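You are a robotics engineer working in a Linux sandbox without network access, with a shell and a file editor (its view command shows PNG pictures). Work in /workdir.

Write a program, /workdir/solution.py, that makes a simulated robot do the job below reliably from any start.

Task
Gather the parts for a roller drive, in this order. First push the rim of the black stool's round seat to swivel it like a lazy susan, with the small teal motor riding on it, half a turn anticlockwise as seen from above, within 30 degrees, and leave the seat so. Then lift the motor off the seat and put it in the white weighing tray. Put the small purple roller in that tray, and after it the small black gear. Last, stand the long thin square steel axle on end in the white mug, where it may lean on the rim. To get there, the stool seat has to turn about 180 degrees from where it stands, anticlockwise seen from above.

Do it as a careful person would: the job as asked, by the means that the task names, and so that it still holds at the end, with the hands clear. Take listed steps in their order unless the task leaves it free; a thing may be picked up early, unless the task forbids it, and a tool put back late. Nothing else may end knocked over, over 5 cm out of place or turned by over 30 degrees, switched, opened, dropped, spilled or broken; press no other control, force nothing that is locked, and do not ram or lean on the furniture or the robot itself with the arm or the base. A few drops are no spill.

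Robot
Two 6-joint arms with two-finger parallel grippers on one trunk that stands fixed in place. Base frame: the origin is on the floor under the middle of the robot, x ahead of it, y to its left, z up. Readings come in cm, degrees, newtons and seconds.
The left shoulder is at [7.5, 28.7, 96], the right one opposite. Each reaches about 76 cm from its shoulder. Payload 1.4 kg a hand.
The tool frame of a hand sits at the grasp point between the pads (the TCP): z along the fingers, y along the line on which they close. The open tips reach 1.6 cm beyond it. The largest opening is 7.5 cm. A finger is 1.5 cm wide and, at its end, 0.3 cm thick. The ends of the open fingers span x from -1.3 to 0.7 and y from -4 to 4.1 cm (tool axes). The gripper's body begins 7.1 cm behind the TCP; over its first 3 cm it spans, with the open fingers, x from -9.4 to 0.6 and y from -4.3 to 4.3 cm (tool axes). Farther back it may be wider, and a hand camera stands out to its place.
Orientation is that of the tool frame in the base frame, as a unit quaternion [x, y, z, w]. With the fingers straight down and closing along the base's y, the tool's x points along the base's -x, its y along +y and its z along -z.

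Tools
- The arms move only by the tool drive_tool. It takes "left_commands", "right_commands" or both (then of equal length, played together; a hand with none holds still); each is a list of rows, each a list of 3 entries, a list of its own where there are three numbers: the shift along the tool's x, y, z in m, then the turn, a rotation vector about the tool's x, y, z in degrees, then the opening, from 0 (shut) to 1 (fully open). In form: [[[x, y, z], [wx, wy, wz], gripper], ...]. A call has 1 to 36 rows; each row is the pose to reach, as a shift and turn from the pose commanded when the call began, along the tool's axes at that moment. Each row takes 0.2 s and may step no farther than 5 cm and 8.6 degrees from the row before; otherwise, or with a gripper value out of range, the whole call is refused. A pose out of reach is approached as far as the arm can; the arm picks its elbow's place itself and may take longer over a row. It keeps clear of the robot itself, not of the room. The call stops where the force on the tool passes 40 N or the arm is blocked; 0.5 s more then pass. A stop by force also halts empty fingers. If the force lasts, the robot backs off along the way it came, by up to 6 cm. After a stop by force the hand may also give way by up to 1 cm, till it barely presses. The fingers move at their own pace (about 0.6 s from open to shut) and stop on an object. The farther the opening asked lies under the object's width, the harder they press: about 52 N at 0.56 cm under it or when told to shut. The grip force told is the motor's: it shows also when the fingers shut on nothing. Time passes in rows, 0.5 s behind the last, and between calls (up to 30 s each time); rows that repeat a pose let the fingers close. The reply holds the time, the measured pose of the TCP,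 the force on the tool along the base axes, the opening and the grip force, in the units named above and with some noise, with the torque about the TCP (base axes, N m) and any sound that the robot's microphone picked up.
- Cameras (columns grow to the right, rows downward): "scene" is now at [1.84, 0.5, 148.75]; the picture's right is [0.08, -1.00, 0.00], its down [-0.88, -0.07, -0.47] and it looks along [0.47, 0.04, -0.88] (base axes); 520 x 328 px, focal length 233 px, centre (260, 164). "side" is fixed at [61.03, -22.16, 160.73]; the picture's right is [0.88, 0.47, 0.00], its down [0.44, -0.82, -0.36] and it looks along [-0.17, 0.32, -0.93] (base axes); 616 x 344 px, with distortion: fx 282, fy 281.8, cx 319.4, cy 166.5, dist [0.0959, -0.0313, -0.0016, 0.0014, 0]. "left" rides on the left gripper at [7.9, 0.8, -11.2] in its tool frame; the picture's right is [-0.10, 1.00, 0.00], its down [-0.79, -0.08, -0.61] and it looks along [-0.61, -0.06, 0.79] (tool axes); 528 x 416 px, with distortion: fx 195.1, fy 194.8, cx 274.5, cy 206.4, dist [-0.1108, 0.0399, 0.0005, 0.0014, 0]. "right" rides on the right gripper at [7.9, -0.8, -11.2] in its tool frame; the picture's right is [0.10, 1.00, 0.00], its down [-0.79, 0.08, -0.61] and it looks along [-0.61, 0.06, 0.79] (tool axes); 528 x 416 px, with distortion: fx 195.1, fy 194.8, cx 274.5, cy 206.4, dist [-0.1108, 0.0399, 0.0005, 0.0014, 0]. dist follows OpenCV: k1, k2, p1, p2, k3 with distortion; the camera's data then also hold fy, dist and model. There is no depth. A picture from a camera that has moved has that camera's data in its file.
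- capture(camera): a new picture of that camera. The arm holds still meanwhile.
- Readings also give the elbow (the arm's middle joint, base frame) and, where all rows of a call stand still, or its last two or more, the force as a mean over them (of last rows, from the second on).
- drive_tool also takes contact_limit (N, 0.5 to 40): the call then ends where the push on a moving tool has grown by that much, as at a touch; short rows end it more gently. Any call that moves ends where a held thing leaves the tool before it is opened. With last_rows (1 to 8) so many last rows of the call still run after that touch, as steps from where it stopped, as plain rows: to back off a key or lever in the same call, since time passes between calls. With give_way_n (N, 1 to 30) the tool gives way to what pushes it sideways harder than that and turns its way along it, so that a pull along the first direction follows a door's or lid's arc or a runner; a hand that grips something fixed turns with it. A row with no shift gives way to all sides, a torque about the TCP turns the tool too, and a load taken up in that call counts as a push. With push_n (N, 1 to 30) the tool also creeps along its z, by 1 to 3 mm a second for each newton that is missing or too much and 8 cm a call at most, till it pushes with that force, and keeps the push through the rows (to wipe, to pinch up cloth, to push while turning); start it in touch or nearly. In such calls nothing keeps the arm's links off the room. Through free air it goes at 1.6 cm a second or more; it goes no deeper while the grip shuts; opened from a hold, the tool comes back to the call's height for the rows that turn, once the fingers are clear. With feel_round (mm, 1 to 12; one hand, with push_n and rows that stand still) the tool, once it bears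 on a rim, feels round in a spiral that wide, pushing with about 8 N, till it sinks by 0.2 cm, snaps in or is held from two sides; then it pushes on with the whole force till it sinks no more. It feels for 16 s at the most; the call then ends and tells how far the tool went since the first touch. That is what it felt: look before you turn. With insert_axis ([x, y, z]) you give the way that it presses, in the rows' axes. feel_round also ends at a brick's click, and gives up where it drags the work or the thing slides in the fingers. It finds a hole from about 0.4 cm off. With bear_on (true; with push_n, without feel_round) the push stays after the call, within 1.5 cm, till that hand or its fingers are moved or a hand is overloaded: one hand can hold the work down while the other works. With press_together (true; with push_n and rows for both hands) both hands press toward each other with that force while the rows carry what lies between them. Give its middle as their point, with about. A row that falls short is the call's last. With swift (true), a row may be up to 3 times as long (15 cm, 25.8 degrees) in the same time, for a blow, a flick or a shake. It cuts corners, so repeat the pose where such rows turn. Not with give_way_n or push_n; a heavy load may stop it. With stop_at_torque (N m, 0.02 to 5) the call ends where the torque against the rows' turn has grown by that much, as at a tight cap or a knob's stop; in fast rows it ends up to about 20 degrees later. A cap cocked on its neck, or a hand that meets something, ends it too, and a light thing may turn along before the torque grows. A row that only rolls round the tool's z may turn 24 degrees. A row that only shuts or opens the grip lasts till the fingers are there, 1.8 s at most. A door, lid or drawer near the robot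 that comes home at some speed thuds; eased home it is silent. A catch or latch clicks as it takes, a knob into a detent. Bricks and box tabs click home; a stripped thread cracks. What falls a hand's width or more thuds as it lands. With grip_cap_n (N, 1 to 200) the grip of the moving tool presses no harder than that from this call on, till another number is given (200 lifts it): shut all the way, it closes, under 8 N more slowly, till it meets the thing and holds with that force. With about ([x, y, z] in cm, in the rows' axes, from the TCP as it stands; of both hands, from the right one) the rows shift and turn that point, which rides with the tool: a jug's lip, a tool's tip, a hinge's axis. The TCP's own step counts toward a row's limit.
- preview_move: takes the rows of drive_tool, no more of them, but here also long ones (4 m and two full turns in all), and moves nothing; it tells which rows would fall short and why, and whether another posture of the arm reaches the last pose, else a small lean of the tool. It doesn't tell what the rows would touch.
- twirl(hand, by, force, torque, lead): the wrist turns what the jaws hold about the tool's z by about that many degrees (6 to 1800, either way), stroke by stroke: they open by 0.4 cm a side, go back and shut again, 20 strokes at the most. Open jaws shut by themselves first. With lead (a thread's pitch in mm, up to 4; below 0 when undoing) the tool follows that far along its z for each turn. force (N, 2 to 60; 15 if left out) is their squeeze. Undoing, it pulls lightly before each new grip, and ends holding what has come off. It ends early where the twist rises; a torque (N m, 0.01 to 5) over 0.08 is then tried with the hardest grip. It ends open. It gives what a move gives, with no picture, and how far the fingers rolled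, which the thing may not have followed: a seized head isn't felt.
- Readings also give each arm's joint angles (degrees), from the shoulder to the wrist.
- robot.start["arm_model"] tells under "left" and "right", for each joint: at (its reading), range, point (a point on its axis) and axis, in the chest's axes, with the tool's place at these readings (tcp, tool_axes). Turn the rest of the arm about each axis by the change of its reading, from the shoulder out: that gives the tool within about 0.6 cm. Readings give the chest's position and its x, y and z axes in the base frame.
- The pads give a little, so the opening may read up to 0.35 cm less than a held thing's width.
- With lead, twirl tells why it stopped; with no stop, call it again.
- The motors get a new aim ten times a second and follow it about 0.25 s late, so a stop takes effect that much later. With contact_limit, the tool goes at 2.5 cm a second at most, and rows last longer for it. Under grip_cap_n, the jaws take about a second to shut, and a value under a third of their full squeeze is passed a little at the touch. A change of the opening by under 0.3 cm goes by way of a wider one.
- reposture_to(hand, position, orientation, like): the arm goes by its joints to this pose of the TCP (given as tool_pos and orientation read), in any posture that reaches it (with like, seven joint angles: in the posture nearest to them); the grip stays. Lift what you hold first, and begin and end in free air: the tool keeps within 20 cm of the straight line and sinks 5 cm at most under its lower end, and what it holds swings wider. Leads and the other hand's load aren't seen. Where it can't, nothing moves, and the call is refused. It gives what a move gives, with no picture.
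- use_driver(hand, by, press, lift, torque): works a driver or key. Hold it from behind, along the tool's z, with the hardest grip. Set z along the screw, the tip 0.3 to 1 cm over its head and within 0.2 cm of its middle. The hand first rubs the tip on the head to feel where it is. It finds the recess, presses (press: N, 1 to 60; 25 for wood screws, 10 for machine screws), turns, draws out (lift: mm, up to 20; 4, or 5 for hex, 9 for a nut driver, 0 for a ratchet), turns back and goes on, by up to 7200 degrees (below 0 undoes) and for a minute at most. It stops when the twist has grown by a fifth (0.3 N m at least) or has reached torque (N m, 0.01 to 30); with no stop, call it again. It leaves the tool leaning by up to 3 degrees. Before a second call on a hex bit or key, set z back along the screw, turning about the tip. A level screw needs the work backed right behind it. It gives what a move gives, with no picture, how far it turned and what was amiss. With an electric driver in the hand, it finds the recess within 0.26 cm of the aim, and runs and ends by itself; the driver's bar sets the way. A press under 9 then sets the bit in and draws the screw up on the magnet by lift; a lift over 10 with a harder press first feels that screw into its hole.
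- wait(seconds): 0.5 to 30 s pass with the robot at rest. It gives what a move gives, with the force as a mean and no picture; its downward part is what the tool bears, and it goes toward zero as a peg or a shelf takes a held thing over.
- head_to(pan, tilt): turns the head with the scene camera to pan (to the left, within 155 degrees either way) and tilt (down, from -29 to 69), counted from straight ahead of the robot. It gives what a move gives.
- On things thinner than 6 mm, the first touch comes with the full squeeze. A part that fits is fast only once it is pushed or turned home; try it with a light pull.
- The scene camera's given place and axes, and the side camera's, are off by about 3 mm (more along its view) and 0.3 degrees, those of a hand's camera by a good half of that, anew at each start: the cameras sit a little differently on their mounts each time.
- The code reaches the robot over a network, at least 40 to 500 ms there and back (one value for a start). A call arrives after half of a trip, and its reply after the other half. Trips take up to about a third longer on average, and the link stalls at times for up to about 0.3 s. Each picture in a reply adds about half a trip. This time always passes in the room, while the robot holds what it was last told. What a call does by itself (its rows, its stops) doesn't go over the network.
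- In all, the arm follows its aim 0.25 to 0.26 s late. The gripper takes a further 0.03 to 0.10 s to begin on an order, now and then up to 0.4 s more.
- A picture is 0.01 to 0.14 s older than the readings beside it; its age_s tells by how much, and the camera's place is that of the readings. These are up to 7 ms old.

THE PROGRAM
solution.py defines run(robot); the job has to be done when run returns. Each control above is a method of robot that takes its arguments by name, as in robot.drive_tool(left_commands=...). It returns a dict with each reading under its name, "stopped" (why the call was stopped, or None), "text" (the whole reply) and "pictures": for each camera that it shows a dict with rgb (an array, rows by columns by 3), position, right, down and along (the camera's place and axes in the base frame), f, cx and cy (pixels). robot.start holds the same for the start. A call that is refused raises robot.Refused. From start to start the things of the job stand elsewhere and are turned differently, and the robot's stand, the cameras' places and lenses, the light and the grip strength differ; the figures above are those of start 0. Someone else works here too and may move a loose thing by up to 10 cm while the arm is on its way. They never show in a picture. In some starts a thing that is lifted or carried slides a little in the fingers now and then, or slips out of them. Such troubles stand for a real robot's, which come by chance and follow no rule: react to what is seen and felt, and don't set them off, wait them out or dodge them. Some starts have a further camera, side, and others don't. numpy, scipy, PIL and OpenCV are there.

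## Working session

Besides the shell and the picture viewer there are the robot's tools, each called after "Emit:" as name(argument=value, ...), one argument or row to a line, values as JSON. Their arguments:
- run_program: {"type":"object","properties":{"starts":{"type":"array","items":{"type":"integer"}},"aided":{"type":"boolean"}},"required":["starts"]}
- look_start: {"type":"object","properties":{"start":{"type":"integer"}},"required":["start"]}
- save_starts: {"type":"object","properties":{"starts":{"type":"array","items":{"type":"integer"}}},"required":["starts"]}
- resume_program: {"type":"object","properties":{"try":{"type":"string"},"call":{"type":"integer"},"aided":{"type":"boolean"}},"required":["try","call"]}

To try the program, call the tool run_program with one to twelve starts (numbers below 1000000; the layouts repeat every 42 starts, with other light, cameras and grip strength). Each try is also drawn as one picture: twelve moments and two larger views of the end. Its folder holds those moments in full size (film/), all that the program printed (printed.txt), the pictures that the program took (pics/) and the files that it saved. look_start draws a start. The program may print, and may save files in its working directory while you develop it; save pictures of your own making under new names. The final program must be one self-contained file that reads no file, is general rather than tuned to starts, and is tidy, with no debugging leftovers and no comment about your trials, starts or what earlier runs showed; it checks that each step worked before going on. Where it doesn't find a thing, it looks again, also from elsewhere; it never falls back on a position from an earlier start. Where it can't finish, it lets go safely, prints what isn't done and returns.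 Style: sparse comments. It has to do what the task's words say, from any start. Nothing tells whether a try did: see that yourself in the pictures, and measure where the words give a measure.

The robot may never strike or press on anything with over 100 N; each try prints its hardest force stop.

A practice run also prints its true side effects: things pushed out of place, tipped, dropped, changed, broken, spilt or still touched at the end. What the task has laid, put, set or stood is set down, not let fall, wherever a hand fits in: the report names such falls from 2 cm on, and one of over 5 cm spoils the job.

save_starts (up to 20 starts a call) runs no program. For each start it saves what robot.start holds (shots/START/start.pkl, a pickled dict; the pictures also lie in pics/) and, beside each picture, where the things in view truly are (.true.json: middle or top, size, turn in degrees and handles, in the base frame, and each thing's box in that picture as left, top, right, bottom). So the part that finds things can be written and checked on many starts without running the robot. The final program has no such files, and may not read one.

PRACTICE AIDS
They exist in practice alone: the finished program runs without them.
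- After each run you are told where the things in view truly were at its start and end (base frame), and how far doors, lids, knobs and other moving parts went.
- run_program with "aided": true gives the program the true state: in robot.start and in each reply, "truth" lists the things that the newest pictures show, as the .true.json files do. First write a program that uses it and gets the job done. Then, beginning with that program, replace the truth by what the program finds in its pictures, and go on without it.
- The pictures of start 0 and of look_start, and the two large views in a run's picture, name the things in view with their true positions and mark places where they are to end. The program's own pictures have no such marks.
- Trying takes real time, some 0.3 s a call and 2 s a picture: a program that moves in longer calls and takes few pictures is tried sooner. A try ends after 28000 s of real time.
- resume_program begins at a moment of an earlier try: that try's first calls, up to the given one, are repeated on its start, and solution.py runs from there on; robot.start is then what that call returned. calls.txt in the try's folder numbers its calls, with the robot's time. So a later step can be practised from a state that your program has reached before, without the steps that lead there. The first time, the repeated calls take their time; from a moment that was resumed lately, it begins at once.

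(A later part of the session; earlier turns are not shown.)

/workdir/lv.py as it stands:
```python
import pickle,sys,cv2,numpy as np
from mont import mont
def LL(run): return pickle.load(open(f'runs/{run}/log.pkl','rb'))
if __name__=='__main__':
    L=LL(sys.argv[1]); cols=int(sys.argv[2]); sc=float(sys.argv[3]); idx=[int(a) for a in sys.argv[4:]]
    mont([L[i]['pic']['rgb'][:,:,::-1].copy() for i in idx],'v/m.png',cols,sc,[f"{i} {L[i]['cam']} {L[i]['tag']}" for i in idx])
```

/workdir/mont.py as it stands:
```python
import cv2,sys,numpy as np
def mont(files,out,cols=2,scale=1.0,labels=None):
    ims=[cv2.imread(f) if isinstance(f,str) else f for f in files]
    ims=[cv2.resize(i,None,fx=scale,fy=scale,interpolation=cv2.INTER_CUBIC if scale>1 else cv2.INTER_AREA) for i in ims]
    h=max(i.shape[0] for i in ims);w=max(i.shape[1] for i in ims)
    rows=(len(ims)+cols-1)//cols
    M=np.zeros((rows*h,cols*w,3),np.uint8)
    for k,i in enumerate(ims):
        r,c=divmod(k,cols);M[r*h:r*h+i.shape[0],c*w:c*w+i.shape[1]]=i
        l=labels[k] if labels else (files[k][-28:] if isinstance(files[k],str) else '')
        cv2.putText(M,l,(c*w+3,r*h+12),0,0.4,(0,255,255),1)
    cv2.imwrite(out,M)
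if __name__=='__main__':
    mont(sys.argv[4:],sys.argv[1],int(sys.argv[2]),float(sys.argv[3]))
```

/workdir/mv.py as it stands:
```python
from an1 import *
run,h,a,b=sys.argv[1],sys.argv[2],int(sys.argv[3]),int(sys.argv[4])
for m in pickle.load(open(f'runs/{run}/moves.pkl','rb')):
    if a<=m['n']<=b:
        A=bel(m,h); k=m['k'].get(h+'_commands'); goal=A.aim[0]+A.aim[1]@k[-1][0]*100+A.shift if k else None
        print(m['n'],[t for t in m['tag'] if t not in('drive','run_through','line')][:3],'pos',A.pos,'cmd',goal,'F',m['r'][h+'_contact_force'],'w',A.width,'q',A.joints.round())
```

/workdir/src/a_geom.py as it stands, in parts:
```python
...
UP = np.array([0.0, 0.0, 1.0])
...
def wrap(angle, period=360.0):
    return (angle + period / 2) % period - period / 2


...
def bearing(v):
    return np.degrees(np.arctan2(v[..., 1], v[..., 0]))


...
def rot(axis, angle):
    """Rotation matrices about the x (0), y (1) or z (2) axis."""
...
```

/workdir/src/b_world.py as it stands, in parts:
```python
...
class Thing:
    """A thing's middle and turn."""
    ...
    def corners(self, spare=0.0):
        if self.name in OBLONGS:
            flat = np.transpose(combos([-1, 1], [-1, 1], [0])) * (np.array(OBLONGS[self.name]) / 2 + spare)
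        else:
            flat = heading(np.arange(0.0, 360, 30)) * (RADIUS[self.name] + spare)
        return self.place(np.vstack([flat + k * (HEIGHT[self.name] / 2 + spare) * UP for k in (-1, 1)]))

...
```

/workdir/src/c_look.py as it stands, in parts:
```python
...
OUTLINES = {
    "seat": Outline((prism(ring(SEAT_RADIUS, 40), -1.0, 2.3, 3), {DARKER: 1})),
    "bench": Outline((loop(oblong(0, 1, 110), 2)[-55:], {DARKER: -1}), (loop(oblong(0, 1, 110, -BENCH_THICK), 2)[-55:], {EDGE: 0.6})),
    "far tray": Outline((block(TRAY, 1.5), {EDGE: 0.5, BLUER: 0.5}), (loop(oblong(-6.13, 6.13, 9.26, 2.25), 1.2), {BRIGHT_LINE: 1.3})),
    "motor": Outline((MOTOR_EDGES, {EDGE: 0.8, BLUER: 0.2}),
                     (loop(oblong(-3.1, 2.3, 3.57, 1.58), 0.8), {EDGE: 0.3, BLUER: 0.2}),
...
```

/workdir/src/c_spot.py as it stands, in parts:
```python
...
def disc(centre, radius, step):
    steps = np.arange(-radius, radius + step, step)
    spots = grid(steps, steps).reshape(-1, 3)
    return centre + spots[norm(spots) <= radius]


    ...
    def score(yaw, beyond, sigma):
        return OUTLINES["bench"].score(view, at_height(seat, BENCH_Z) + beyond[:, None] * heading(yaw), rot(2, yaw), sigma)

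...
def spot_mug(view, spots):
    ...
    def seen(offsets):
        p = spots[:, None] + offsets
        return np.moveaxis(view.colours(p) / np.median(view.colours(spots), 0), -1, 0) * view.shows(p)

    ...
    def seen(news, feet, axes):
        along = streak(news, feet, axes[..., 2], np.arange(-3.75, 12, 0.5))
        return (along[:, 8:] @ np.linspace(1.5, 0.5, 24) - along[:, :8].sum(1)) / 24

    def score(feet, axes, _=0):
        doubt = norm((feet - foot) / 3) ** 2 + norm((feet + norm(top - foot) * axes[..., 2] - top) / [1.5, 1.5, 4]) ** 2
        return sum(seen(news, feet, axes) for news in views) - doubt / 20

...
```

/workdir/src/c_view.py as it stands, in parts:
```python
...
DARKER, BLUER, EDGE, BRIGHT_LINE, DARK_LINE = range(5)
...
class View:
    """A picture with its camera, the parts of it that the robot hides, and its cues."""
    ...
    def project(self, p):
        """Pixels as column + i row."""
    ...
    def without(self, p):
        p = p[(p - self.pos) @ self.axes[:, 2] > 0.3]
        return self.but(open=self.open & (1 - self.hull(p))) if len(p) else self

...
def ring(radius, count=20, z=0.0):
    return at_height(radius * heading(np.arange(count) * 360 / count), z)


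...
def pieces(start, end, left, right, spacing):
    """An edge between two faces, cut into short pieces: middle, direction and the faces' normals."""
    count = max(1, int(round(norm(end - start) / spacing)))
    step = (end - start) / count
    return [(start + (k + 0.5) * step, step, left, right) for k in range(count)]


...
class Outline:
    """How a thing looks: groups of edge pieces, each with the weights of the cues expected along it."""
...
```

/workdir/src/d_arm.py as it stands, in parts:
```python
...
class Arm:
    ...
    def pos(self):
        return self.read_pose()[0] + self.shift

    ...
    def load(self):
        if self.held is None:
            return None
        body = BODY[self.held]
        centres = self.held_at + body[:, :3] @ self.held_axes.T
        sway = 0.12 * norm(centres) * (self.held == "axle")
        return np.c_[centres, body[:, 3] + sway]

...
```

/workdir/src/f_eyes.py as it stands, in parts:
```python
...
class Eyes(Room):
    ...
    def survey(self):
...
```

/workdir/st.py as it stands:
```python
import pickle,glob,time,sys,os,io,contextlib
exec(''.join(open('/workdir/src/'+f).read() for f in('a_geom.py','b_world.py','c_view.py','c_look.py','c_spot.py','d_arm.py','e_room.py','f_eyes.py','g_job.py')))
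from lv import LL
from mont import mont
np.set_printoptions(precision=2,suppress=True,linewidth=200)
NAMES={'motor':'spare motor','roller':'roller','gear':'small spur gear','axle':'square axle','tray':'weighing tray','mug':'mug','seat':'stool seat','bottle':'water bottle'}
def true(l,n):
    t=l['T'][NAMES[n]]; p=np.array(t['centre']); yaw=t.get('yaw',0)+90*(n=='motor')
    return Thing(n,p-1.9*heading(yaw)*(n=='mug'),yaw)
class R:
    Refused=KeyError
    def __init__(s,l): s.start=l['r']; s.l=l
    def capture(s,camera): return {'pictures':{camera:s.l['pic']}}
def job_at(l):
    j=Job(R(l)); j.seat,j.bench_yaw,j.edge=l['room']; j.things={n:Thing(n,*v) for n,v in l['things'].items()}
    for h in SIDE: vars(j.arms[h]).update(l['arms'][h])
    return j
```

```bash
cd /workdir && python3 mv.py 019_start97 left 470 481 | cut -c1-230; echo; sed -n 72,88p runs/019_start118/out.txt | cut -c1-170; python3 - <<'E'
from st import *
L=LL('019_start118'); o=None
for i,l in enumerate(L):
    for n in l['fresh']:
        if 'contr' in n or 'tray' in n:
            c=(n,l['T'][n]['centre']); 
            o=o or {}
            if o.get(n)!=c: print(i,l['n'],l['tag'],c); o[n]=c
print(list(L[-1]['T']))
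E
```

```text
470 ['follow', 'travel', 'go'] pos [66.16 14.96 87.84] cmd [56.27 12.36 80.05] F [-12.0, 4.8, 2.0] w 0.51 q [-18.  59.  46.  42.  -0.  71.]
471 ['back_off'] pos [62.9  15.86 89.5 ] cmd [64.61 15.48 93.85] F [-5.4, 2.0, -3.0] w 0.51 q [-18.  58.  41.  55.  -2.  70.]
472 ['back_off'] pos [62.88 15.87 89.51] cmd None F [-4.8, 1.9, -3.9] w 0.51 q [-18.  58.  41.  55.  -2.  70.]
473 ['follow', 'travel', 'go'] pos [60.31 15.29 86.08] cmd [54.98 11.99 79.58] F [6.1, -1.6, -0.1] w 0.51 q [-19.  59.  45.  58.  -2.  77.]
474 ['regain_aim', 'follow', 'travel'] pos [60.29 15.34 86.95] cmd None F [-7.6, 2.8, -1.1] w 0.51 q [-19.  59.  44.  60.  -2.  77.]
475 ['back_off'] pos [59.03 15.89 90.05] cmd [59.2  15.88 91.26] F [2.2, -0.8, -1.2] w 0.51 q [-19.  56.  41.  67.  -2.  77.]
476 ['back_off'] pos [59.04 15.89 90.06] cmd None F [1.0, -0.4, -1.8] w 0.51 q [-19.  56.  41.  67.  -2.  77.]
477 ['follow', 'travel', 'go'] pos [54.94 12.01 79.83] cmd [54.98 11.99 79.58] F [4.1, -1.7, -0.4] w 0.51 q [-25.  66.  44.  69.  -0.  98.]
478 ['settle', 'put_on_bench:axle', 'clear_hands'] pos [54.97 11.79 77.26] cmd [54.98 11.99 76.78] F [-6.0, 2.7, 1.4] w 0.51 q [-25.  68.  46.  66.  -0.  98.]
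479 ['settle', 'put_on_bench:axle', 'clear_hands'] pos [55.05 11.95 76.75] cmd [54.99 12.19 76.3 ] F [6.3, -3.1, -0.8] w 0.51 q [-25.  68.  47.  64.  -0.  98.]
480 ['lower', 'put_on_bench:axle', 'clear_hands'] pos [55.33 12.05 76.07] cmd [54.99 12.19 74.9 ] F [-0.9, 0.3, 2.4] w 0.51 q [-25.  69.  47.  63.   0.  98.]
481 ['lower', 'put_on_bench:axle', 'clear_hands'] pos [55.38 12.06 75.98] cmd [54.99 12.19 74.1 ] F [-3.2, 1.5, 5.8] w 0.51 q [-25.  69.  47.  63.   0.  98.]

    lower 0.2 at [0.41 0.14 0.13] moved 0.93 droop [ 0.3   0.35 -0.32] F [-1.7, -0.4, 2.6]
    lower 1.0 at [ 0.47  0.14 -0.31] moved 0.44 droop [ 0.3   0.35 -0.32] F [-1.2, -0.7, 4.6]
    lower 1.8 at [ 0.48  0.12 -0.38] moved 0.07 droop [ 0.3   0.35 -0.32] F [-4.7, -0.8, 9.4]
  gripped gear w 3.86 obj [52.6, -35.0, 74.6] tilt 0 in read tool [0.22 0.16 1.24] held_at None call 150 pic 30
  lifted gear w 3.84 obj [49.9, -35.9, 79.7] tilt 2 in read tool [0.25 0.32 1.46] held_at [ 0.55 -0.    0.88] call 153 pic 31
tray plan gear cost 5.0 [-2.94  1.67  1.23 48.53 -4.35 -6.21] q [-14.  73.  44.  22.  -6.  -5.]
  face right [160.23 -38.96 166.27  23.37] 1.2
  close tray right 0.66 shift [-0.59  1.21 -0.07] skew [ 0.1  1.5 -3.5]
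tray plan gear cost 4.5 [ -3.12   1.64   0.48  45.95 -10.35  -3.85] q [-14.  72.  49.  13.  -9.  -5.]
  close tray right 0.66 shift [ 0.02  0.58 -0.24] skew [-0.5  0.3 -1. ]
tray plan gear cost 4.5 [ -3.21   1.67   0.63  45.44 -12.49  -5.07] q [-14.  71.  50.  12. -10.  -6.]
set at [ 0.16 -0.01  0.19]
  down gear w 3.84 obj [69.4, -48.9, 76.3] tilt 22 in read tool [0.44 0.51 1.24] held_at [ 0.55 -0.    0.88] call 166 pic 34
  MOVED motor [-0.9  0.5  0. ] -2.0 call 170
  MOVED roller [-0.9 -0.1  0. ] 0.0 call 170
  MOVED tray [-1.  -0.2  0. ] 1.0 call 170
  released gear w 4.64 obj [68.7, -49.0, 74.9] tilt 0 in read tool [6.46 1.93 8.92] held_at None call 170 pic 35
0 4 snap survey ('weighing tray', [71.3, -45.7, 76.2])
0 4 snap survey ('controller power button', [51.1, -65.0, 78.4])
2 17 snap outlooks <genexpr>:motor ('game controller', [52.3, -63.3, 75.9])
34 166 down gear ('weighing tray', [70.8, -45.6, 76.2])
35 170 released gear ('weighing tray', [69.8, -45.8, 76.2])
40 194 gripped axle ('game controller', [53.3, -62.8, 75.9])
40 194 gripped axle ('controller power button', [52.0, -64.4, 78.4])
['stool seat', 'spare motor', 'weighing tray', 'roller', 'small spur gear', 'square axle', 'mug', 'lift stick', 'claw button', 'controller power button', 'conveyor button', 'game controller', 'power strip switch', 'drive stick', 'water bottle', 'sponge', 'lid', 'swivel stool', 'power strip', 'power strip cord', 'build log', 'surface cleaner', 'surface cleaner trigger', 'computer mouse', 'outlet tester', 'omni wheel']
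```

```bash
cd /workdir && sed -n 96,108p runs/019_start118/out.txt | cut -c1-170; python3 lv.py 019_start118 2 1.4 37 38 39 40
```

```text
  tray has gear err [-0.02 -0.07  0.  ] true local [-3.36  0.41 -1.3 ] tilt 0
  spot axle [ 40.11 -60.37  74.3 ] err [-0.19  1.23  0.  ] 2 pic 37 call 174 
pick axle right cost 1.6 way [-99.81  10.07   0.06  -1.5 ] q [-42.  43.  97.  30.  -0.   1.]
  close axle right 0.80 shift [-0.53  1.38 -0.11] skew [0.4 0.6 1.1]
  close axle right 0.85 shift [ 0.26  0.26 -0.02] skew [0.1 0.  0.6]
    lower 0.2 at [ 0.2  -0.27  0.47] moved 0.68 droop [ 0.22 -0.11  0.13] F [-4.1, 2.8, 2.7]
    lower 1.0 at [ 0.25 -0.28  0.04] moved 0.43 droop [ 0.22 -0.11  0.13] F [0.2, 1.0, 5.0]
    lower 1.8 at [ 0.28 -0.27 -0.04] moved 0.08 droop [ 0.22 -0.11  0.13] F [-5.4, 4.1, 7.7]
  MOVED axle [0.5 0.4 0. ] -1.0 call 194
  gripped axle w 0.5 obj [40.8, -61.2, 74.3] tilt 1 in read tool [-4.23  0.58  2.35] held_at None call 194 pic 40
  lifted axle w 0.5 obj [39.2, -60.3, 85.1] tilt 2 in read tool [-4.34  0.33  2.49] held_at [-4.55 -0.    2.22] call 197 pic 41
standing 0.6389965950643636 [-17.  65.  64.  34.  74. 107.] [-0.02 -0.08 -1.  ]
  face left [-83.48  61.1   79.55  29.98] 0.0
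```

View /workdir/v/m.png

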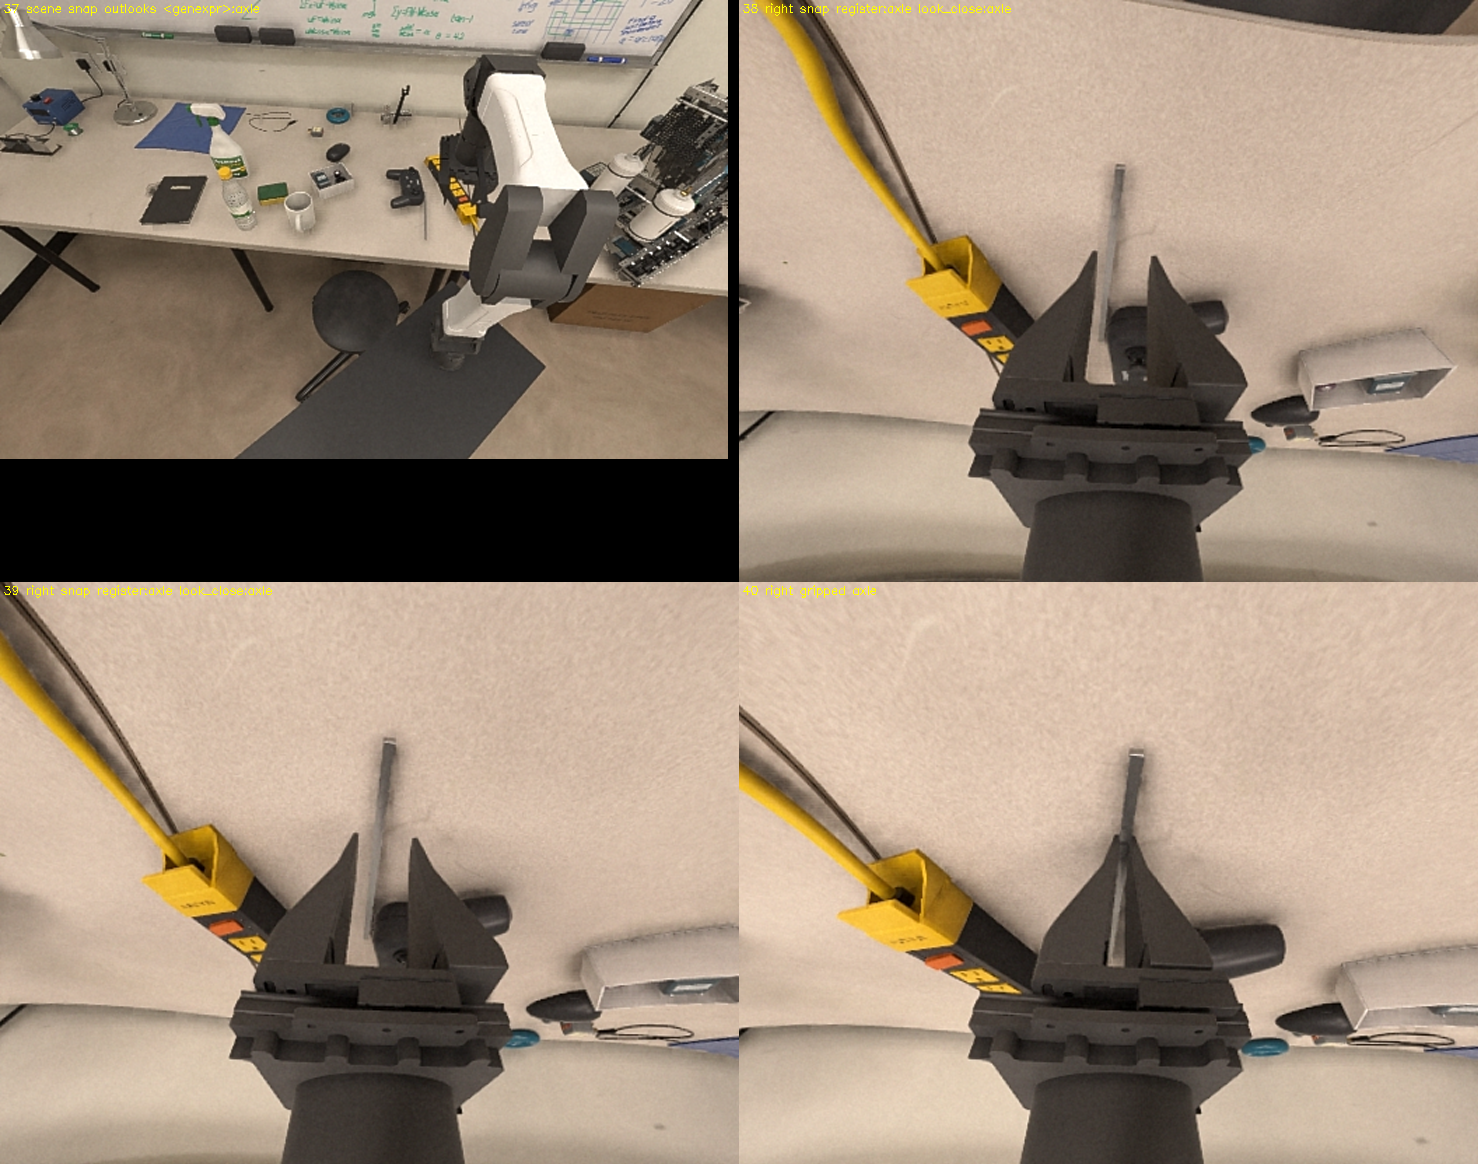

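```bash
cd /workdir && cat src/c_look.py; cat > t32.py <<'E'
from st import *
import os
if not os.path.exists('v/survey.pkl'):
    S={}
    for run in sorted(glob.glob('runs/01[0-9]*')):
        try: L=LL(run[5:])
        except Exception: continue
        S[run[5:]]=L[1]
    pickle.dump(S,open('v/survey.pkl','wb'))
S=pickle.load(open('v/survey.pkl','rb')); ims=[];lab=[];seen=set()
for k,l in S.items():
    s=int(k.split('start')[1])
    if s in seen or 'mug' not in l['T']: continue
    seen.add(s)
    v=View(l['pic']); t=true(l,'mug'); m=spot_mug(v,disc(t.pos,3,0.6))
    if not m: print(k,'none'); continue
    behind=bearing(m.pos-v.pos); yaws=behind+np.arange(40,321,2)
    sc=OUTLINES["handle"].score(v.without(m.pos+ring(4.4,z=4.75)),np.tile(m.pos,(len(yaws),1)),rot(2,yaws))
    if abs(wrap(m.yaw-t.yaw))>12 or sc.max()<0.35:
        print(k,s%42,f"true rel {wrap(t.yaw-behind):.0f} best rel {wrap(yaws[sc.argmax()]-behind):.0f} {sc.max():.2f} err {wrap(m.yaw-t.yaw):.0f}")
        u,w=v.project(m.pos[None])[0].astype(int); ims.append(l['pic']['rgb'][w-30:w+30,u-30:u+30,::-1].copy()); lab.append(str(s))
print(len(seen)); mont(ims,'v/m.png',7,3.5,lab)
E
python3 t32.py
```

```text
def block(size, spacing):
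    return prism(oblong(-size[0] / 2, size[0] / 2, size[1]), -size[2] / 2, size[2] / 2, spacing)


def girdle(corners, spacing):
    """A level line round a prism, seen on the sides that face the camera."""
    return [piece for a, b in zip(corners, np.roll(corners, -1, 0)) for piece in pieces(a, b, np.cross(b - a, UP), 0 * UP, spacing)]


def stripe(x0, x1):
    return pieces(heading(0.0) * x0, heading(0.0) * x1, UP, 0 * UP, 0.7)


def handle_edges():
    angles = np.radians(np.linspace(-90, 90, 9))
    bow = np.c_[4.2 + 3.0 * np.cos(angles), 0 * angles, 0.3 + 3.1 * np.sin(angles)]
    return [piece for a, b in zip(bow, bow[1:]) for piece in pieces(a, b, unit([0.6, 0, 1]), 0 * UP, 2)]


MOTOR_EDGES = ([piece for piece in prism(oblong(-3.1, 2.3, 3.57), -1.64, 1.58, 0.8) if piece[0][0] < 2.29]
               + [piece for piece in prism(oblong(2.3, 3.1, 3.88), -1.65, 1.65, 0.8) if piece[0][0] > 2.31])
AXLE_TOP = loop(oblong(-AXLE_LENGTH / 2, AXLE_LENGTH / 2, 0.64, 0.32), 0.8)
OUTLINES = {
    "seat": Outline((prism(ring(SEAT_RADIUS, 40), -1.0, 2.3, 3), {DARKER: 1})),
    "bench": Outline((loop(oblong(0, 1, 110), 2)[-55:], {DARKER: -1}), (loop(oblong(0, 1, 110, -BENCH_THICK), 2)[-55:], {EDGE: 0.6})),
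    "far tray": Outline((block(TRAY, 1.5), {EDGE: 0.5, BLUER: 0.5}), (loop(oblong(-6.13, 6.13, 9.26, 2.25), 1.2), {BRIGHT_LINE: 1.3})),
    "motor": Outline((MOTOR_EDGES, {EDGE: 0.8, BLUER: 0.2}),
                     (loop(oblong(-3.1, 2.3, 3.57, 1.58), 0.8), {EDGE: 0.3, BLUER: 0.2}),
                     (loop(oblong(2.3, 3.1, 3.88, 1.65), 0.8), {DARKER: -0.5}),
                     (loop(oblong(-1.27, 0.55, 2.69, 1.58), 0.6), {DARKER: -1.5})),
    "roller": Outline((prism(ring(1.16, 16), -0.87, 0.87, 0.7), {DARKER: 1})),
    "gear": Outline((prism(ring(1.96), -0.56, 0.56, 0.7), {DARKER: 1})),
    "axle": Outline((AXLE_TOP, {BLUER: 1}), ([piece for piece in AXLE_TOP if piece[1][1]], {BLUER: 2}),
                    ([piece for piece in block([AXLE_LENGTH, 0.64, 0.64], 0.8) if piece[1][1]], {DARKER: 3})),
    "held axle": Outline((block(OBLONGS["axle"], 0.7), {EDGE: 1})),
    "axle end": Outline((stripe(0.5, 10), {DARK_LINE: 1}), (stripe(10, 19.5), {DARK_LINE: 0.3}), (stripe(-3.5, -1), {DARK_LINE: -1.5}),
                        (loop(oblong(0, 10, 1.3), 0.7), {BLUER: 0.4}), (loop(oblong(0, 10, 0.6), 0.7)[-1:], {DARKER: 6})),
    "tray": Outline((block(TRAY, 1.2), {EDGE: 0.6, BLUER: 0.4}),
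                    (loop(oblong(-6.13, 6.13, 9.26, 2.25), 1.2), {BRIGHT_LINE: 0.8}),
                    (loop(oblong(-6.0, 6.0, 9.0, 2.25), 1.2), {DARKER: 0.5}),
                    (girdle(oblong(-6.25, 6.25, 9.5, -2.0), 1.2), {DARK_LINE: 0.5})),
    "mug": Outline((prism(ring(RADIUS["mug"]), -4.75, 4.75, 2.4), {EDGE: 0.5}), (loop(ring(3.4, z=4.75), 2), {DARKER: 1}),
                   (loop(ring(3.75, z=4.75), 2), {BRIGHT_LINE: 1})),
    "handle": Outline((handle_edges(), {BRIGHT_LINE: 1})),
}

Traceback (most recent call last):
  File "/workdir/t32.py", line 13, in <module>
    if s in seen or 'mug' not in l['T']: continue
                                 ~^^^^^
KeyError: 'T'
```

View /workdir/v/m.png

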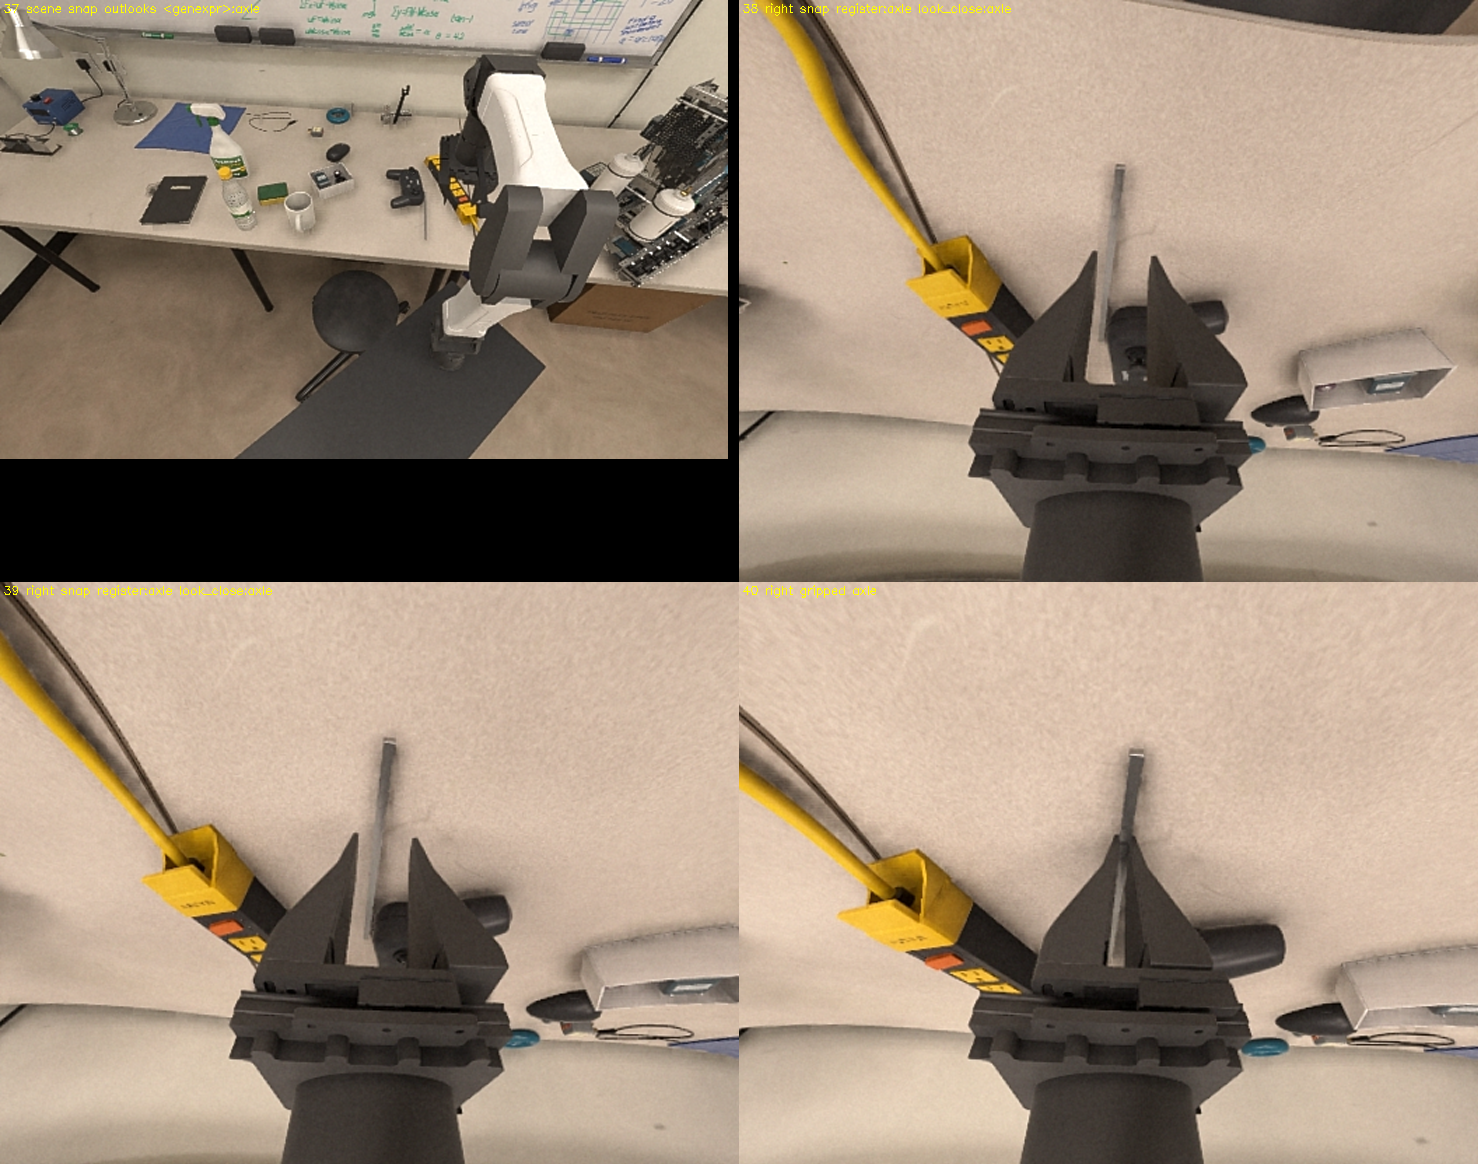

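```bash
cd /workdir && sed -i "s/if s in seen or 'mug' not in l\['T'\]/if s in seen or 'mug' not in l.get('T',{}) or l['cam']!='scene'/" t32.py && python3 t32.py
```

```text
013_start44 2 true rel -16 best rel -176 0.26 err 16/workdir/t32.py:21: ComplexWarning: Casting complex values to real discards the imaginary part
  u,w=v.project(m.pos[None])[0].astype(int); ims.append(l['pic']['rgb'][w-30:w+30,u-30:u+30,::-1].copy()); lab.append(str(s))
Traceback (most recent call last):
  File "/workdir/t32.py", line 21, in <module>
    u,w=v.project(m.pos[None])[0].astype(int); ims.append(l['pic']['rgb'][w-30:w+30,u-30:u+30,::-1].copy()); lab.append(str(s))
    ^^^
TypeError: cannot unpack non-iterable numpy.int64 object
```

```bash
cd /workdir && sed -i "s/u,w=v.project(m.pos\[None\])\[0\].astype(int)/z=v.project(m.pos[None])[0]; u,w=int(z.real),int(z.imag)/" t32.py && python3 t32.py
```

```text
013_start44 2 true rel -16 best rel -176 0.26 err 16
013_start54 12 true rel -42 best rel 102 0.12 err 42
013_start65 23 true rel -13 best rel 150 0.17 err 13
013_start67 25 true rel -5 best rel -154 0.15 err 5
013_start81 39 true rel 59 best rel 66 0.33 err 7
017_start60 18 true rel -10 best rel 52 0.16 err 10
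017_start61 19 true rel -7 best rel 130 0.17 err 7
017_start62 20 true rel -13 best rel 150 0.20 err 13
017_start78 36 true rel -17 best rel 150 0.21 err 17
017_start96 12 true rel -42 best rel 104 0.15 err 42
018_start50 8 true rel 48 best rel 58 0.15 err -48
018_start51 9 true rel -21 best rel -174 0.26 err 21
018_start53 11 true rel -10 best rel -174 0.22 err 10
018_start57 15 true rel 6 best rel -170 0.19 err -6
018_start80 38 true rel -13 best rel 148 0.16 err 13
018_start83 41 true rel -9 best rel 114 0.13 err 9
019_start109 25 true rel -6 best rel -94 0.11 err 6
019_start123 39 true rel 59 best rel 62 0.21 err -59
019_start86 2 true rel -16 best rel 176 0.27 err -168
019_start92 8 true rel 47 best rel 58 0.13 err -47
019_start97 13 true rel 73 best rel 74 0.27 err 1
47
```

View /workdir/v/m.png

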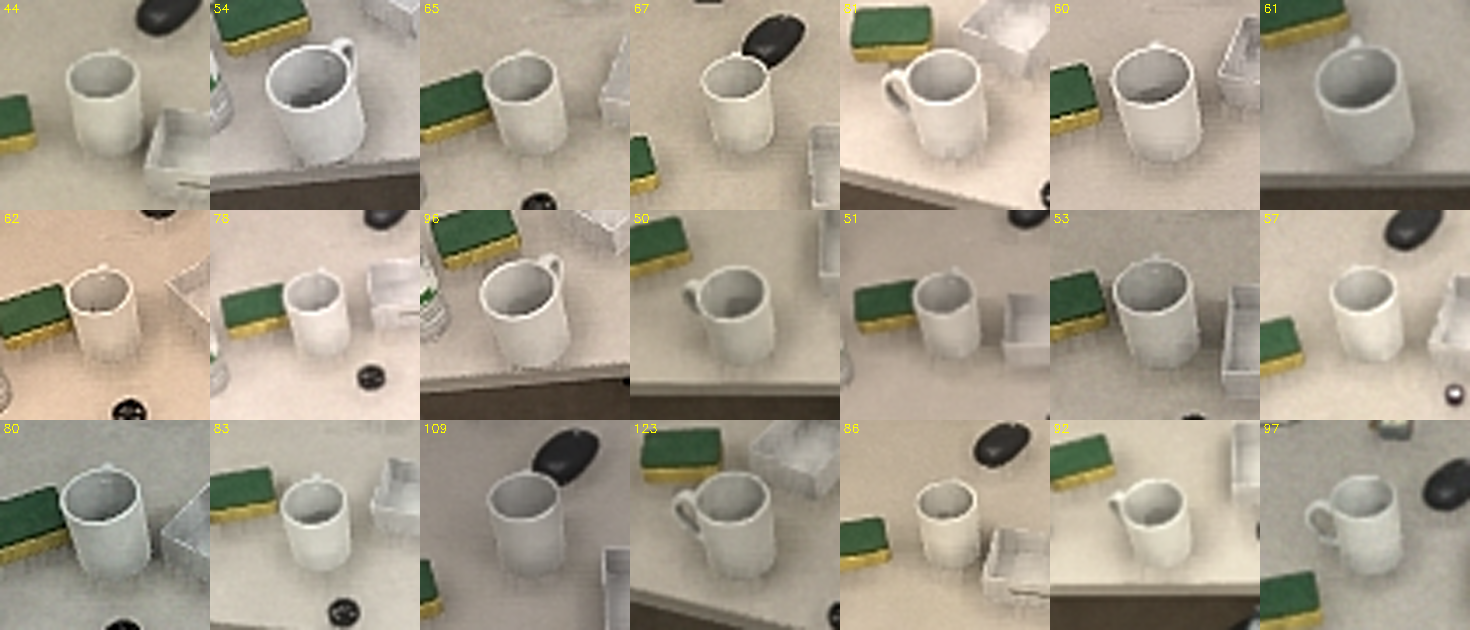

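```bash
cd /workdir && cat src/c_view.py
```

```text
# Pictures. Each cue is a field of complex numbers whose angle tells the direction across an edge or a line.
DARKER, BLUER, EDGE, BRIGHT_LINE, DARK_LINE = range(5)


def blur(image, sigma):
    return cv2.GaussianBlur(image, (0, 0), sigma) if sigma else image


def slope(image):
    dy, dx = np.gradient(image)
    return dx + 1j * dy


def saturate(field, power, floor=2.0):
    """Scales a field to about one on clear edges and to little in the grain."""
    energy = (np.abs(field) ** (2 / power)).astype(np.float32)
    return field / (1.8 * blur(energy, 1.5) + floor * np.median(energy) + 1e-3) ** (power / 2)


def aligned(old, new, mask):
    """The old picture, moved by the little that the camera has drifted."""
    greys = [rgb.mean(2).astype(np.uint8) for rgb in (old, new)]
    corners = cv2.goodFeaturesToTrack(greys[0], 150, 0.01, 8, mask=mask)
    if corners is None or len(corners) < 10:
        return old
    drift, _ = cv2.estimateAffine2D(corners, cv2.calcOpticalFlowPyrLK(*greys, corners, None)[0], ransacReprojThreshold=0.7)
    return old if drift is None else cv2.warpAffine(old, drift, mask.shape[::-1], flags=cv2.INTER_CUBIC, borderMode=cv2.BORDER_REPLICATE)


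class View:
    """A picture with its camera, the parts of it that the robot hides, and its cues."""

    def __init__(self, picture):
        self.rgb = np.asarray(picture["rgb"], np.float32)
        self.pos = np.array(picture["position"], float)
        self.axes = np.array([picture["right"], picture["down"], picture["along"]], float).T
        self.focal = np.array([picture["f"], picture.get("fy") or picture["f"]])
        self.middle = np.array([picture["cx"], picture["cy"]]) - 0.5
        self.dist = np.zeros(5) if picture.get("dist") is None else np.array(picture["dist"], float)
        self.open = np.ones(self.rgb.shape[:2], np.uint8)
        self.fields = {}

    def project(self, p):
        """Pixels as column + i row."""
        x, y, z = np.moveaxis(((p - self.pos) @ self.axes).astype(np.float32), -1, 0)
        z = np.maximum(z, 0.25 * np.hypot(x, y) + 1e-6)
        x, y = x / z, y / z
        if self.dist.any():
            k1, k2, p1, p2, k3 = self.dist.tolist()
            r2 = x * x + y * y
            k = 1 + r2 * (k1 + r2 * (k2 + r2 * k3)) + 2 * (p1 * y + p2 * x)
            x, y = x * k + p2 * r2, y * k + p1 * r2
        (fx, fy), (cx, cy) = self.focal.tolist(), self.middle.tolist()
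        return cx + fx * x + 1j * (cy + fy * y)

    def hull(self, p):
        pixels, mask = self.project(p).ravel(), np.zeros_like(self.open)
        return cv2.fillConvexPoly(mask, cv2.convexHull(np.c_[pixels.real, pixels.imag].round().astype(np.int32)), 1)

    def hide(self, centres, radii, as_one=False):
        ahead = (centres - self.pos) @ self.axes[:, 2] > radii
        centres, radii = centres[ahead], radii[ahead]
        across = unit(np.cross(centres - self.pos, self.axes[:, 1]))
        frames = np.stack([across, unit(np.cross(centres - self.pos, across))], 1)
        rims = centres[:, None] + radii[:, None, None] * (ring(1, 12)[:, :2] @ frames)
        for rim in [rims] if as_one and rims.size else rims:
            self.open &= 1 - self.hull(rim)

    def but(self, **changes):
        view = copy.copy(self)
        vars(view).update(changes, fields={})
        return view

    def within(self, p):
        return self.but(open=self.open & self.hull(p))

    def without(self, p):
        p = p[(p - self.pos) @ self.axes[:, 2] > 0.3]
        return self.but(open=self.open & (1 - self.hull(p))) if len(p) else self

    def news(self, before):
        """A view that is dark where this one differs from an earlier one by more than light and shade."""
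        old, new = hinge(aligned(before.rgb, self.rgb, self.open & before.open)) + 5, self.rgb + 5
        light = cv2.medianBlur(np.clip(128 * new / old + 0.5, 0, 255).astype(np.uint8), 17) / np.float32(128)
        change = norm(blur(new - old * light, 0.7))
        grey = 200 / (1 + (change / (8 + 3 * np.median(change))) ** 2)
        return self.but(rgb=np.dstack([grey] * 3).astype(np.float32), open=self.open & before.open)

    @staticmethod
    def sample(image, pixels):
        pixels = np.atleast_2d(pixels)
        return cv2.remap(image, pixels.real.astype(np.float32), pixels.imag.astype(np.float32), cv2.INTER_LINEAR)

    def colours(self, p):
        return self.sample(self.rgb, self.project(p)).reshape(p.shape)

    def shows(self, p):
        return self.sample(self.open, self.project(p)).reshape(p.shape[:-1]) > 0

    def cue(self, kind):
        grey = blur(self.rgb.mean(2), 0.8)
        red, _, blue = np.moveaxis(blur(self.rgb, 1.1), 2, 0)
        tint = 200 * (blue - red) / (blue + red + 100)
        if kind == DARKER:
            return saturate(slope(grey), 1)
        if kind == BLUER:
            return saturate(-slope(tint), 1)
        if kind == EDGE:
            return saturate(slope(grey) ** 2 + slope(2 * tint) ** 2, 2)
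        dx, dy = slope(slope(grey).real), slope(slope(grey).imag)
        bend, sign = dx + 1j * dy, 1 if kind == DARK_LINE else -1
        return saturate(sign * bend, 1) * np.clip(sign * (dx.real + dy.imag) / (np.abs(bend) + 1e-6), 0, 1)

    def field(self, kind, sigma):
        if (kind, sigma) not in self.fields:
            if sigma:
                gain = np.hypot(1, sigma / 1.4)
                field = blur(self.field(kind, 0), sigma) * np.float32([gain, gain, 1])
            else:
                cue = self.cue(kind) * self.open
                field = np.dstack([cue.real, cue.imag, self.open]).astype(np.float32)
            self.fields[kind, sigma] = field
        return self.fields[kind, sigma]


def ring(radius, count=20, z=0.0):
    return at_height(radius * heading(np.arange(count) * 360 / count), z)


def oblong(x0, x1, width, z=0.0):
    return np.array([[x0, -width / 2, z], [x1, -width / 2, z], [x1, width / 2, z], [x0, width / 2, z]])


def pieces(start, end, left, right, spacing):
    """An edge between two faces, cut into short pieces: middle, direction and the faces' normals."""
    count = max(1, int(round(norm(end - start) / spacing)))
    step = (end - start) / count
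    return [(start + (k + 0.5) * step, step, left, right) for k in range(count)]


def loop(corners, spacing, normal=UP):
    """The border of a patch, seen whenever the patch faces the camera."""
    return [piece for a, b in zip(corners, np.roll(corners, -1, 0)) for piece in pieces(a, b, normal, 0 * UP, spacing)]


def prism(corners, low, high, spacing):
    """The edges of an upright prism, seen where they lie on its silhouette."""
    after = np.roll(corners, -1, 0)
    sides = unit(np.cross(after - corners, UP))
    edges = []
    for a, b, side, next_side in zip(corners, after, sides, np.roll(sides, -1, 0)):
        edges += pieces(a + high * UP, b + high * UP, UP, side, spacing)
        edges += pieces(a + low * UP, b + low * UP, side, -UP, spacing)
        edges += pieces(b + low * UP, b + high * UP, side, next_side, spacing)
    return edges


class Outline:
    """How a thing looks: groups of edge pieces, each with the weights of the cues expected along it."""

    def __init__(self, *groups):
        self.groups = [(np.array(edges).transpose(1, 0, 2), cues) for edges, cues in groups]
        self.radius = max(norm(edges[0]).max() for edges, _ in self.groups)

    def score(self, view, pos, axes, sigma=0.0):
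        """Near one for a clear match and near nought for none, for each of the poses."""
        to_base = np.swapaxes(axes, -1, -2)
        eye = (view.pos - pos)[:, None] @ axes
        total = length = 0.0
        for (points, steps, left, right), cues in self.groups:
            side = (eye[:, 0] @ left.T > (points * left).sum(1)) * np.float32(1) - (eye[:, 0] @ right.T > (points * right).sum(1))
            seen = side.any(0)
            a, b = (view.project(pos[:, None] + (points + k * steps)[seen] @ to_base) for k in (-0.5, 0.5))
            outward = 1j * (b - a) * side[:, seen]
            size = np.minimum(np.abs(outward), 40)
            outward /= np.abs(outward) + 1e-6
            for kind, weight in cues.items():
                found = view.sample(view.field(kind, sigma), (a + b) / 2) if seen.any() else np.zeros(a.shape + (3,))
                across = outward if kind in (DARKER, BLUER) else outward ** 2
                total += weight * (size * (found[..., 0] * across.real + found[..., 1] * across.imag)).sum(1)
                length += abs(weight) * (size * (0.25 + 0.75 * found[..., 2])).sum(1)
        return total / (length + 1e-6)


def climb(score, pos, axes, moves, sigmas, tries=40, keep=4):
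    """Improves several poses by ever smaller random moves (rows of shift and turn, each about a pixel). Best first."""
    rng = np.random.default_rng(0)
    for k, sigma in enumerate(sigmas):
        size = 1.2 * sigma if sigma else 0.12 * (len(sigmas) - k + 1)
        twist = rng.normal(size=(len(pos), tries, len(moves))) * rng.uniform(0.2, 1.3, (tries, 1)) * size @ moves
        twist[:, 0] = 0
        new_pos = (pos[:, None] + twist[..., :3]).reshape(-1, 3)
        new_axes = turn(twist[..., 3:].reshape(-1, 3)) @ np.repeat(axes, tries, 0)
        scores = score(new_pos, new_axes, sigma)
        best = scores.reshape(-1, tries).argmax(1) + tries * np.arange(len(pos))
        best = best[np.argsort(-scores[best])][:max(keep, int(0.85 * len(best)))]
        pos, axes = new_pos[best], new_axes[best]
    return scores[best], pos, axes


def peaks(scores, spots, apart, count):
    found = []
    while len(found) < count and scores.max() > -np.inf:
        found.append(np.argmax(scores))
        scores = np.where(norm(spots - spots[found[-1]]) < apart, -np.inf, scores)
    return found


def sweep(view, outline, spots, yaws=(0.0,), count=16):
    """The best matches of an upright outline near any of the spots, as (score, position, yaw)."""
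    spots = spots[view.shows(spots)]
    if not len(spots):
        return []
    scores = np.array([np.concatenate([outline.score(view, part, rot(2, yaw), 1.2)
                                       for part in np.array_split(spots, len(spots) // 2000 + 1)]) for yaw in yaws])
    starts = peaks(scores.max(0), spots, 1.5, count)
    pixel = norm(spots[starts[0]] - view.pos) / view.focal[0]
    moves = pixel * np.array([[1, 0, 0, 0, 0, 0], [0, 1, 0, 0, 0, 0], [0, 0, 0, 0, 0, 70 / outline.radius * (len(yaws) > 1)]])
    scores, pos, axes = climb(lambda *pose: outline.score(view, *pose), spots[starts],
                              rot(2, np.asarray(yaws)[scores.argmax(0)[starts]]), moves, [1.2, 1.2, 0.6, 0.6, 0, 0, 0], keep=count)
    return list(zip(scores, pos, bearing(axes[..., 0])))


def match_close(view, outline, pos, axes, tcp, leeway, free_yaw):
    """Score of a thing seen from a hand, and the shift and skew of the hand that explain where it shows."""
    def error(seen_pos, seen_axes):
        skew = axes @ np.swapaxes(seen_axes, -1, -2)
        return pos - tcp - (skew @ (seen_pos - tcp)[..., None])[..., 0], skew

    def score(seen_pos, seen_axes, sigma):
        shift, skew = error(seen_pos, seen_axes)
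        doubt = norm(shift / leeway) ** 2 + norm(rotvec(skew) / [3 * leeway[2], 3 * leeway[2], 3 + free_yaw]) ** 2
        return outline.score(view, seen_pos, seen_axes, sigma) - doubt / 120

    far, sight = norm(pos - view.pos), unit(pos - view.pos)
    pixel = far / view.focal[0]
    across = unit(np.cross(view.axes[:, 1], sight))
    frame = np.array([across, np.cross(sight, across), sight])
    span = max(3.6, 0.16 * far)
    steps = np.arange(-span, span + pixel, 3 * pixel)
    spots = pos + np.transpose(combos(steps, steps, [-1.5, 0, 1.5])) @ frame
    turned = rot(2, np.unique([-free_yaw, 0, free_yaw])) @ axes
    scores = np.array([score(spots, a, 2.4) for a in turned])
    starts = peaks(scores.max(0), spots, 7 * pixel, 12)
    moves = np.zeros((6, 6))
    moves[:3, :3] = frame * pixel * np.array([[1], [1], [far / outline.radius]])
    moves[3:, 3:] = np.eye(3) * min(70 * pixel / outline.radius, 1.5)
    _, seen_pos, seen_axes = climb(score, spots[starts], turned[scores.argmax(0)[starts]], moves,
                                   [2.4] * 4 + [1.2] * 6 + [0.6] * 4 + [0] * 4, tries=60, keep=3)
    return (outline.score(view, seen_pos[:1], seen_axes[:1])[0], *error(seen_pos[0], seen_axes[0]))
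```

```bash
cd /workdir && cp -r src src_bak4 && cat > t33.py <<'E'
from st import *
S=pickle.load(open('v/survey.pkl','rb')); seen=set(); D=[]
for k,l in S.items():
    s=int(k.split('start')[1])
    if s in seen or 'mug' not in l.get('T',{}) or l['cam']!='scene': continue
    seen.add(s); v=View(l['pic']); t=true(l,'mug'); D.append((s,v,t,spot_mug(v,disc(t.pos,3,0.6)).pos))
def bow(x0,rx,z0,rz,n=9):
    a=np.radians(np.linspace(-90,90,n)); b=np.c_[x0+rx*np.cos(a),0*a,z0+rz*np.sin(a)]
    return [p for a,b in zip(b,b[1:]) for p in pieces(a,b,UP,0*UP,2)]
res=[]
for x0,rx,z0,rz in [(4.2,3,.3,3.1),(4.2,3,.8,2.8),(4.2,3,1.2,2.6),(4.0,3.2,.8,3.1),(4.5,2.8,.8,2.8),(4.2,2.8,.8,2.6)]:
  O=Outline((bow(x0,rx,z0,rz),{BRIGHT_LINE:1}))
  for sp in (0.1,0.4):
    out=[]
    for s,v,t,pos in D:
        behind=bearing(pos-v.pos); rel=np.arange(-180,180,2); yaws=behind+rel
        a=O.score(v.without(pos+ring(4.4,z=4.75)),np.tile(pos,(len(yaws),1)),rot(2,yaws))
        b=O.score(v.without(Thing('mug',pos).corners(sp)),np.tile(pos,(len(yaws),1)),rot(2,yaws))
        sc=np.where(abs(rel)<110,b,a); out.append((sc.max(),wrap(yaws[sc.argmax()]-t.yaw),wrap(t.yaw-behind)))
    o=np.array(out); bad=abs(o[:,1])>20; need=abs(o[:,2])>25
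    print((x0,rx,z0,rz,sp),'bad max',o[bad,0].max().round(2),'n',bad.sum(),'bad&need',(bad&need).sum(),'need scores',np.sort(o[need,0])[:9])
E
python3 t33.py
```

```text
(4.2, 3, 0.3, 3.1, 0.1) bad max 0.27 n 16 bad&need 2 need scores [0.12 0.13 0.15 0.15 0.18 0.28 0.29 0.43 0.52]
(4.2, 3, 0.3, 3.1, 0.4) bad max 0.27 n 16 bad&need 2 need scores [0.12 0.14 0.15 0.17 0.2  0.27 0.37 0.41 0.52]
(4.2, 3, 0.8, 2.8, 0.1) bad max 0.32 n 15 bad&need 1 need scores [0.17 0.17 0.17 0.17 0.26 0.31 0.4  0.42 0.49]
(4.2, 3, 0.8, 2.8, 0.4) bad max 0.32 n 14 bad&need 0 need scores [0.14 0.18 0.18 0.2  0.3  0.39 0.41 0.44 0.5 ]
(4.2, 3, 1.2, 2.6, 0.1) bad max 0.3 n 14 bad&need 0 need scores [0.19 0.2  0.23 0.24 0.31 0.35 0.39 0.41 0.46]
(4.2, 3, 1.2, 2.6, 0.4) bad max 0.3 n 14 bad&need 0 need scores [0.22 0.23 0.24 0.25 0.36 0.39 0.39 0.42 0.46]
(4.0, 3.2, 0.8, 3.1, 0.1) bad max 0.27 n 14 bad&need 0 need scores [0.16 0.2  0.2  0.22 0.31 0.35 0.46 0.46 0.49]
(4.0, 3.2, 0.8, 3.1, 0.4) bad max 0.27 n 14 bad&need 0 need scores [0.17 0.19 0.2  0.22 0.3  0.43 0.43 0.46 0.51]
(4.5, 2.8, 0.8, 2.8, 0.1) bad max 0.34 n 14 bad&need 0 need scores [0.19 0.19 0.2  0.25 0.38 0.38 0.51 0.51 0.52]
(4.5, 2.8, 0.8, 2.8, 0.4) bad max 0.34 n 14 bad&need 0 need scores [0.21 0.22 0.22 0.22 0.39 0.41 0.51 0.51 0.52]
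(4.2, 2.8, 0.8, 2.6, 0.1) bad max 0.31 n 16 bad&need 2 need scores [0.15 0.15 0.16 0.18 0.19 0.27 0.29 0.35 0.37]
(4.2, 2.8, 0.8, 2.6, 0.4) bad max 0.31 n 17 bad&need 3 need scores [0.14 0.16 0.17 0.19 0.24 0.27 0.37 0.37 0.38]
```

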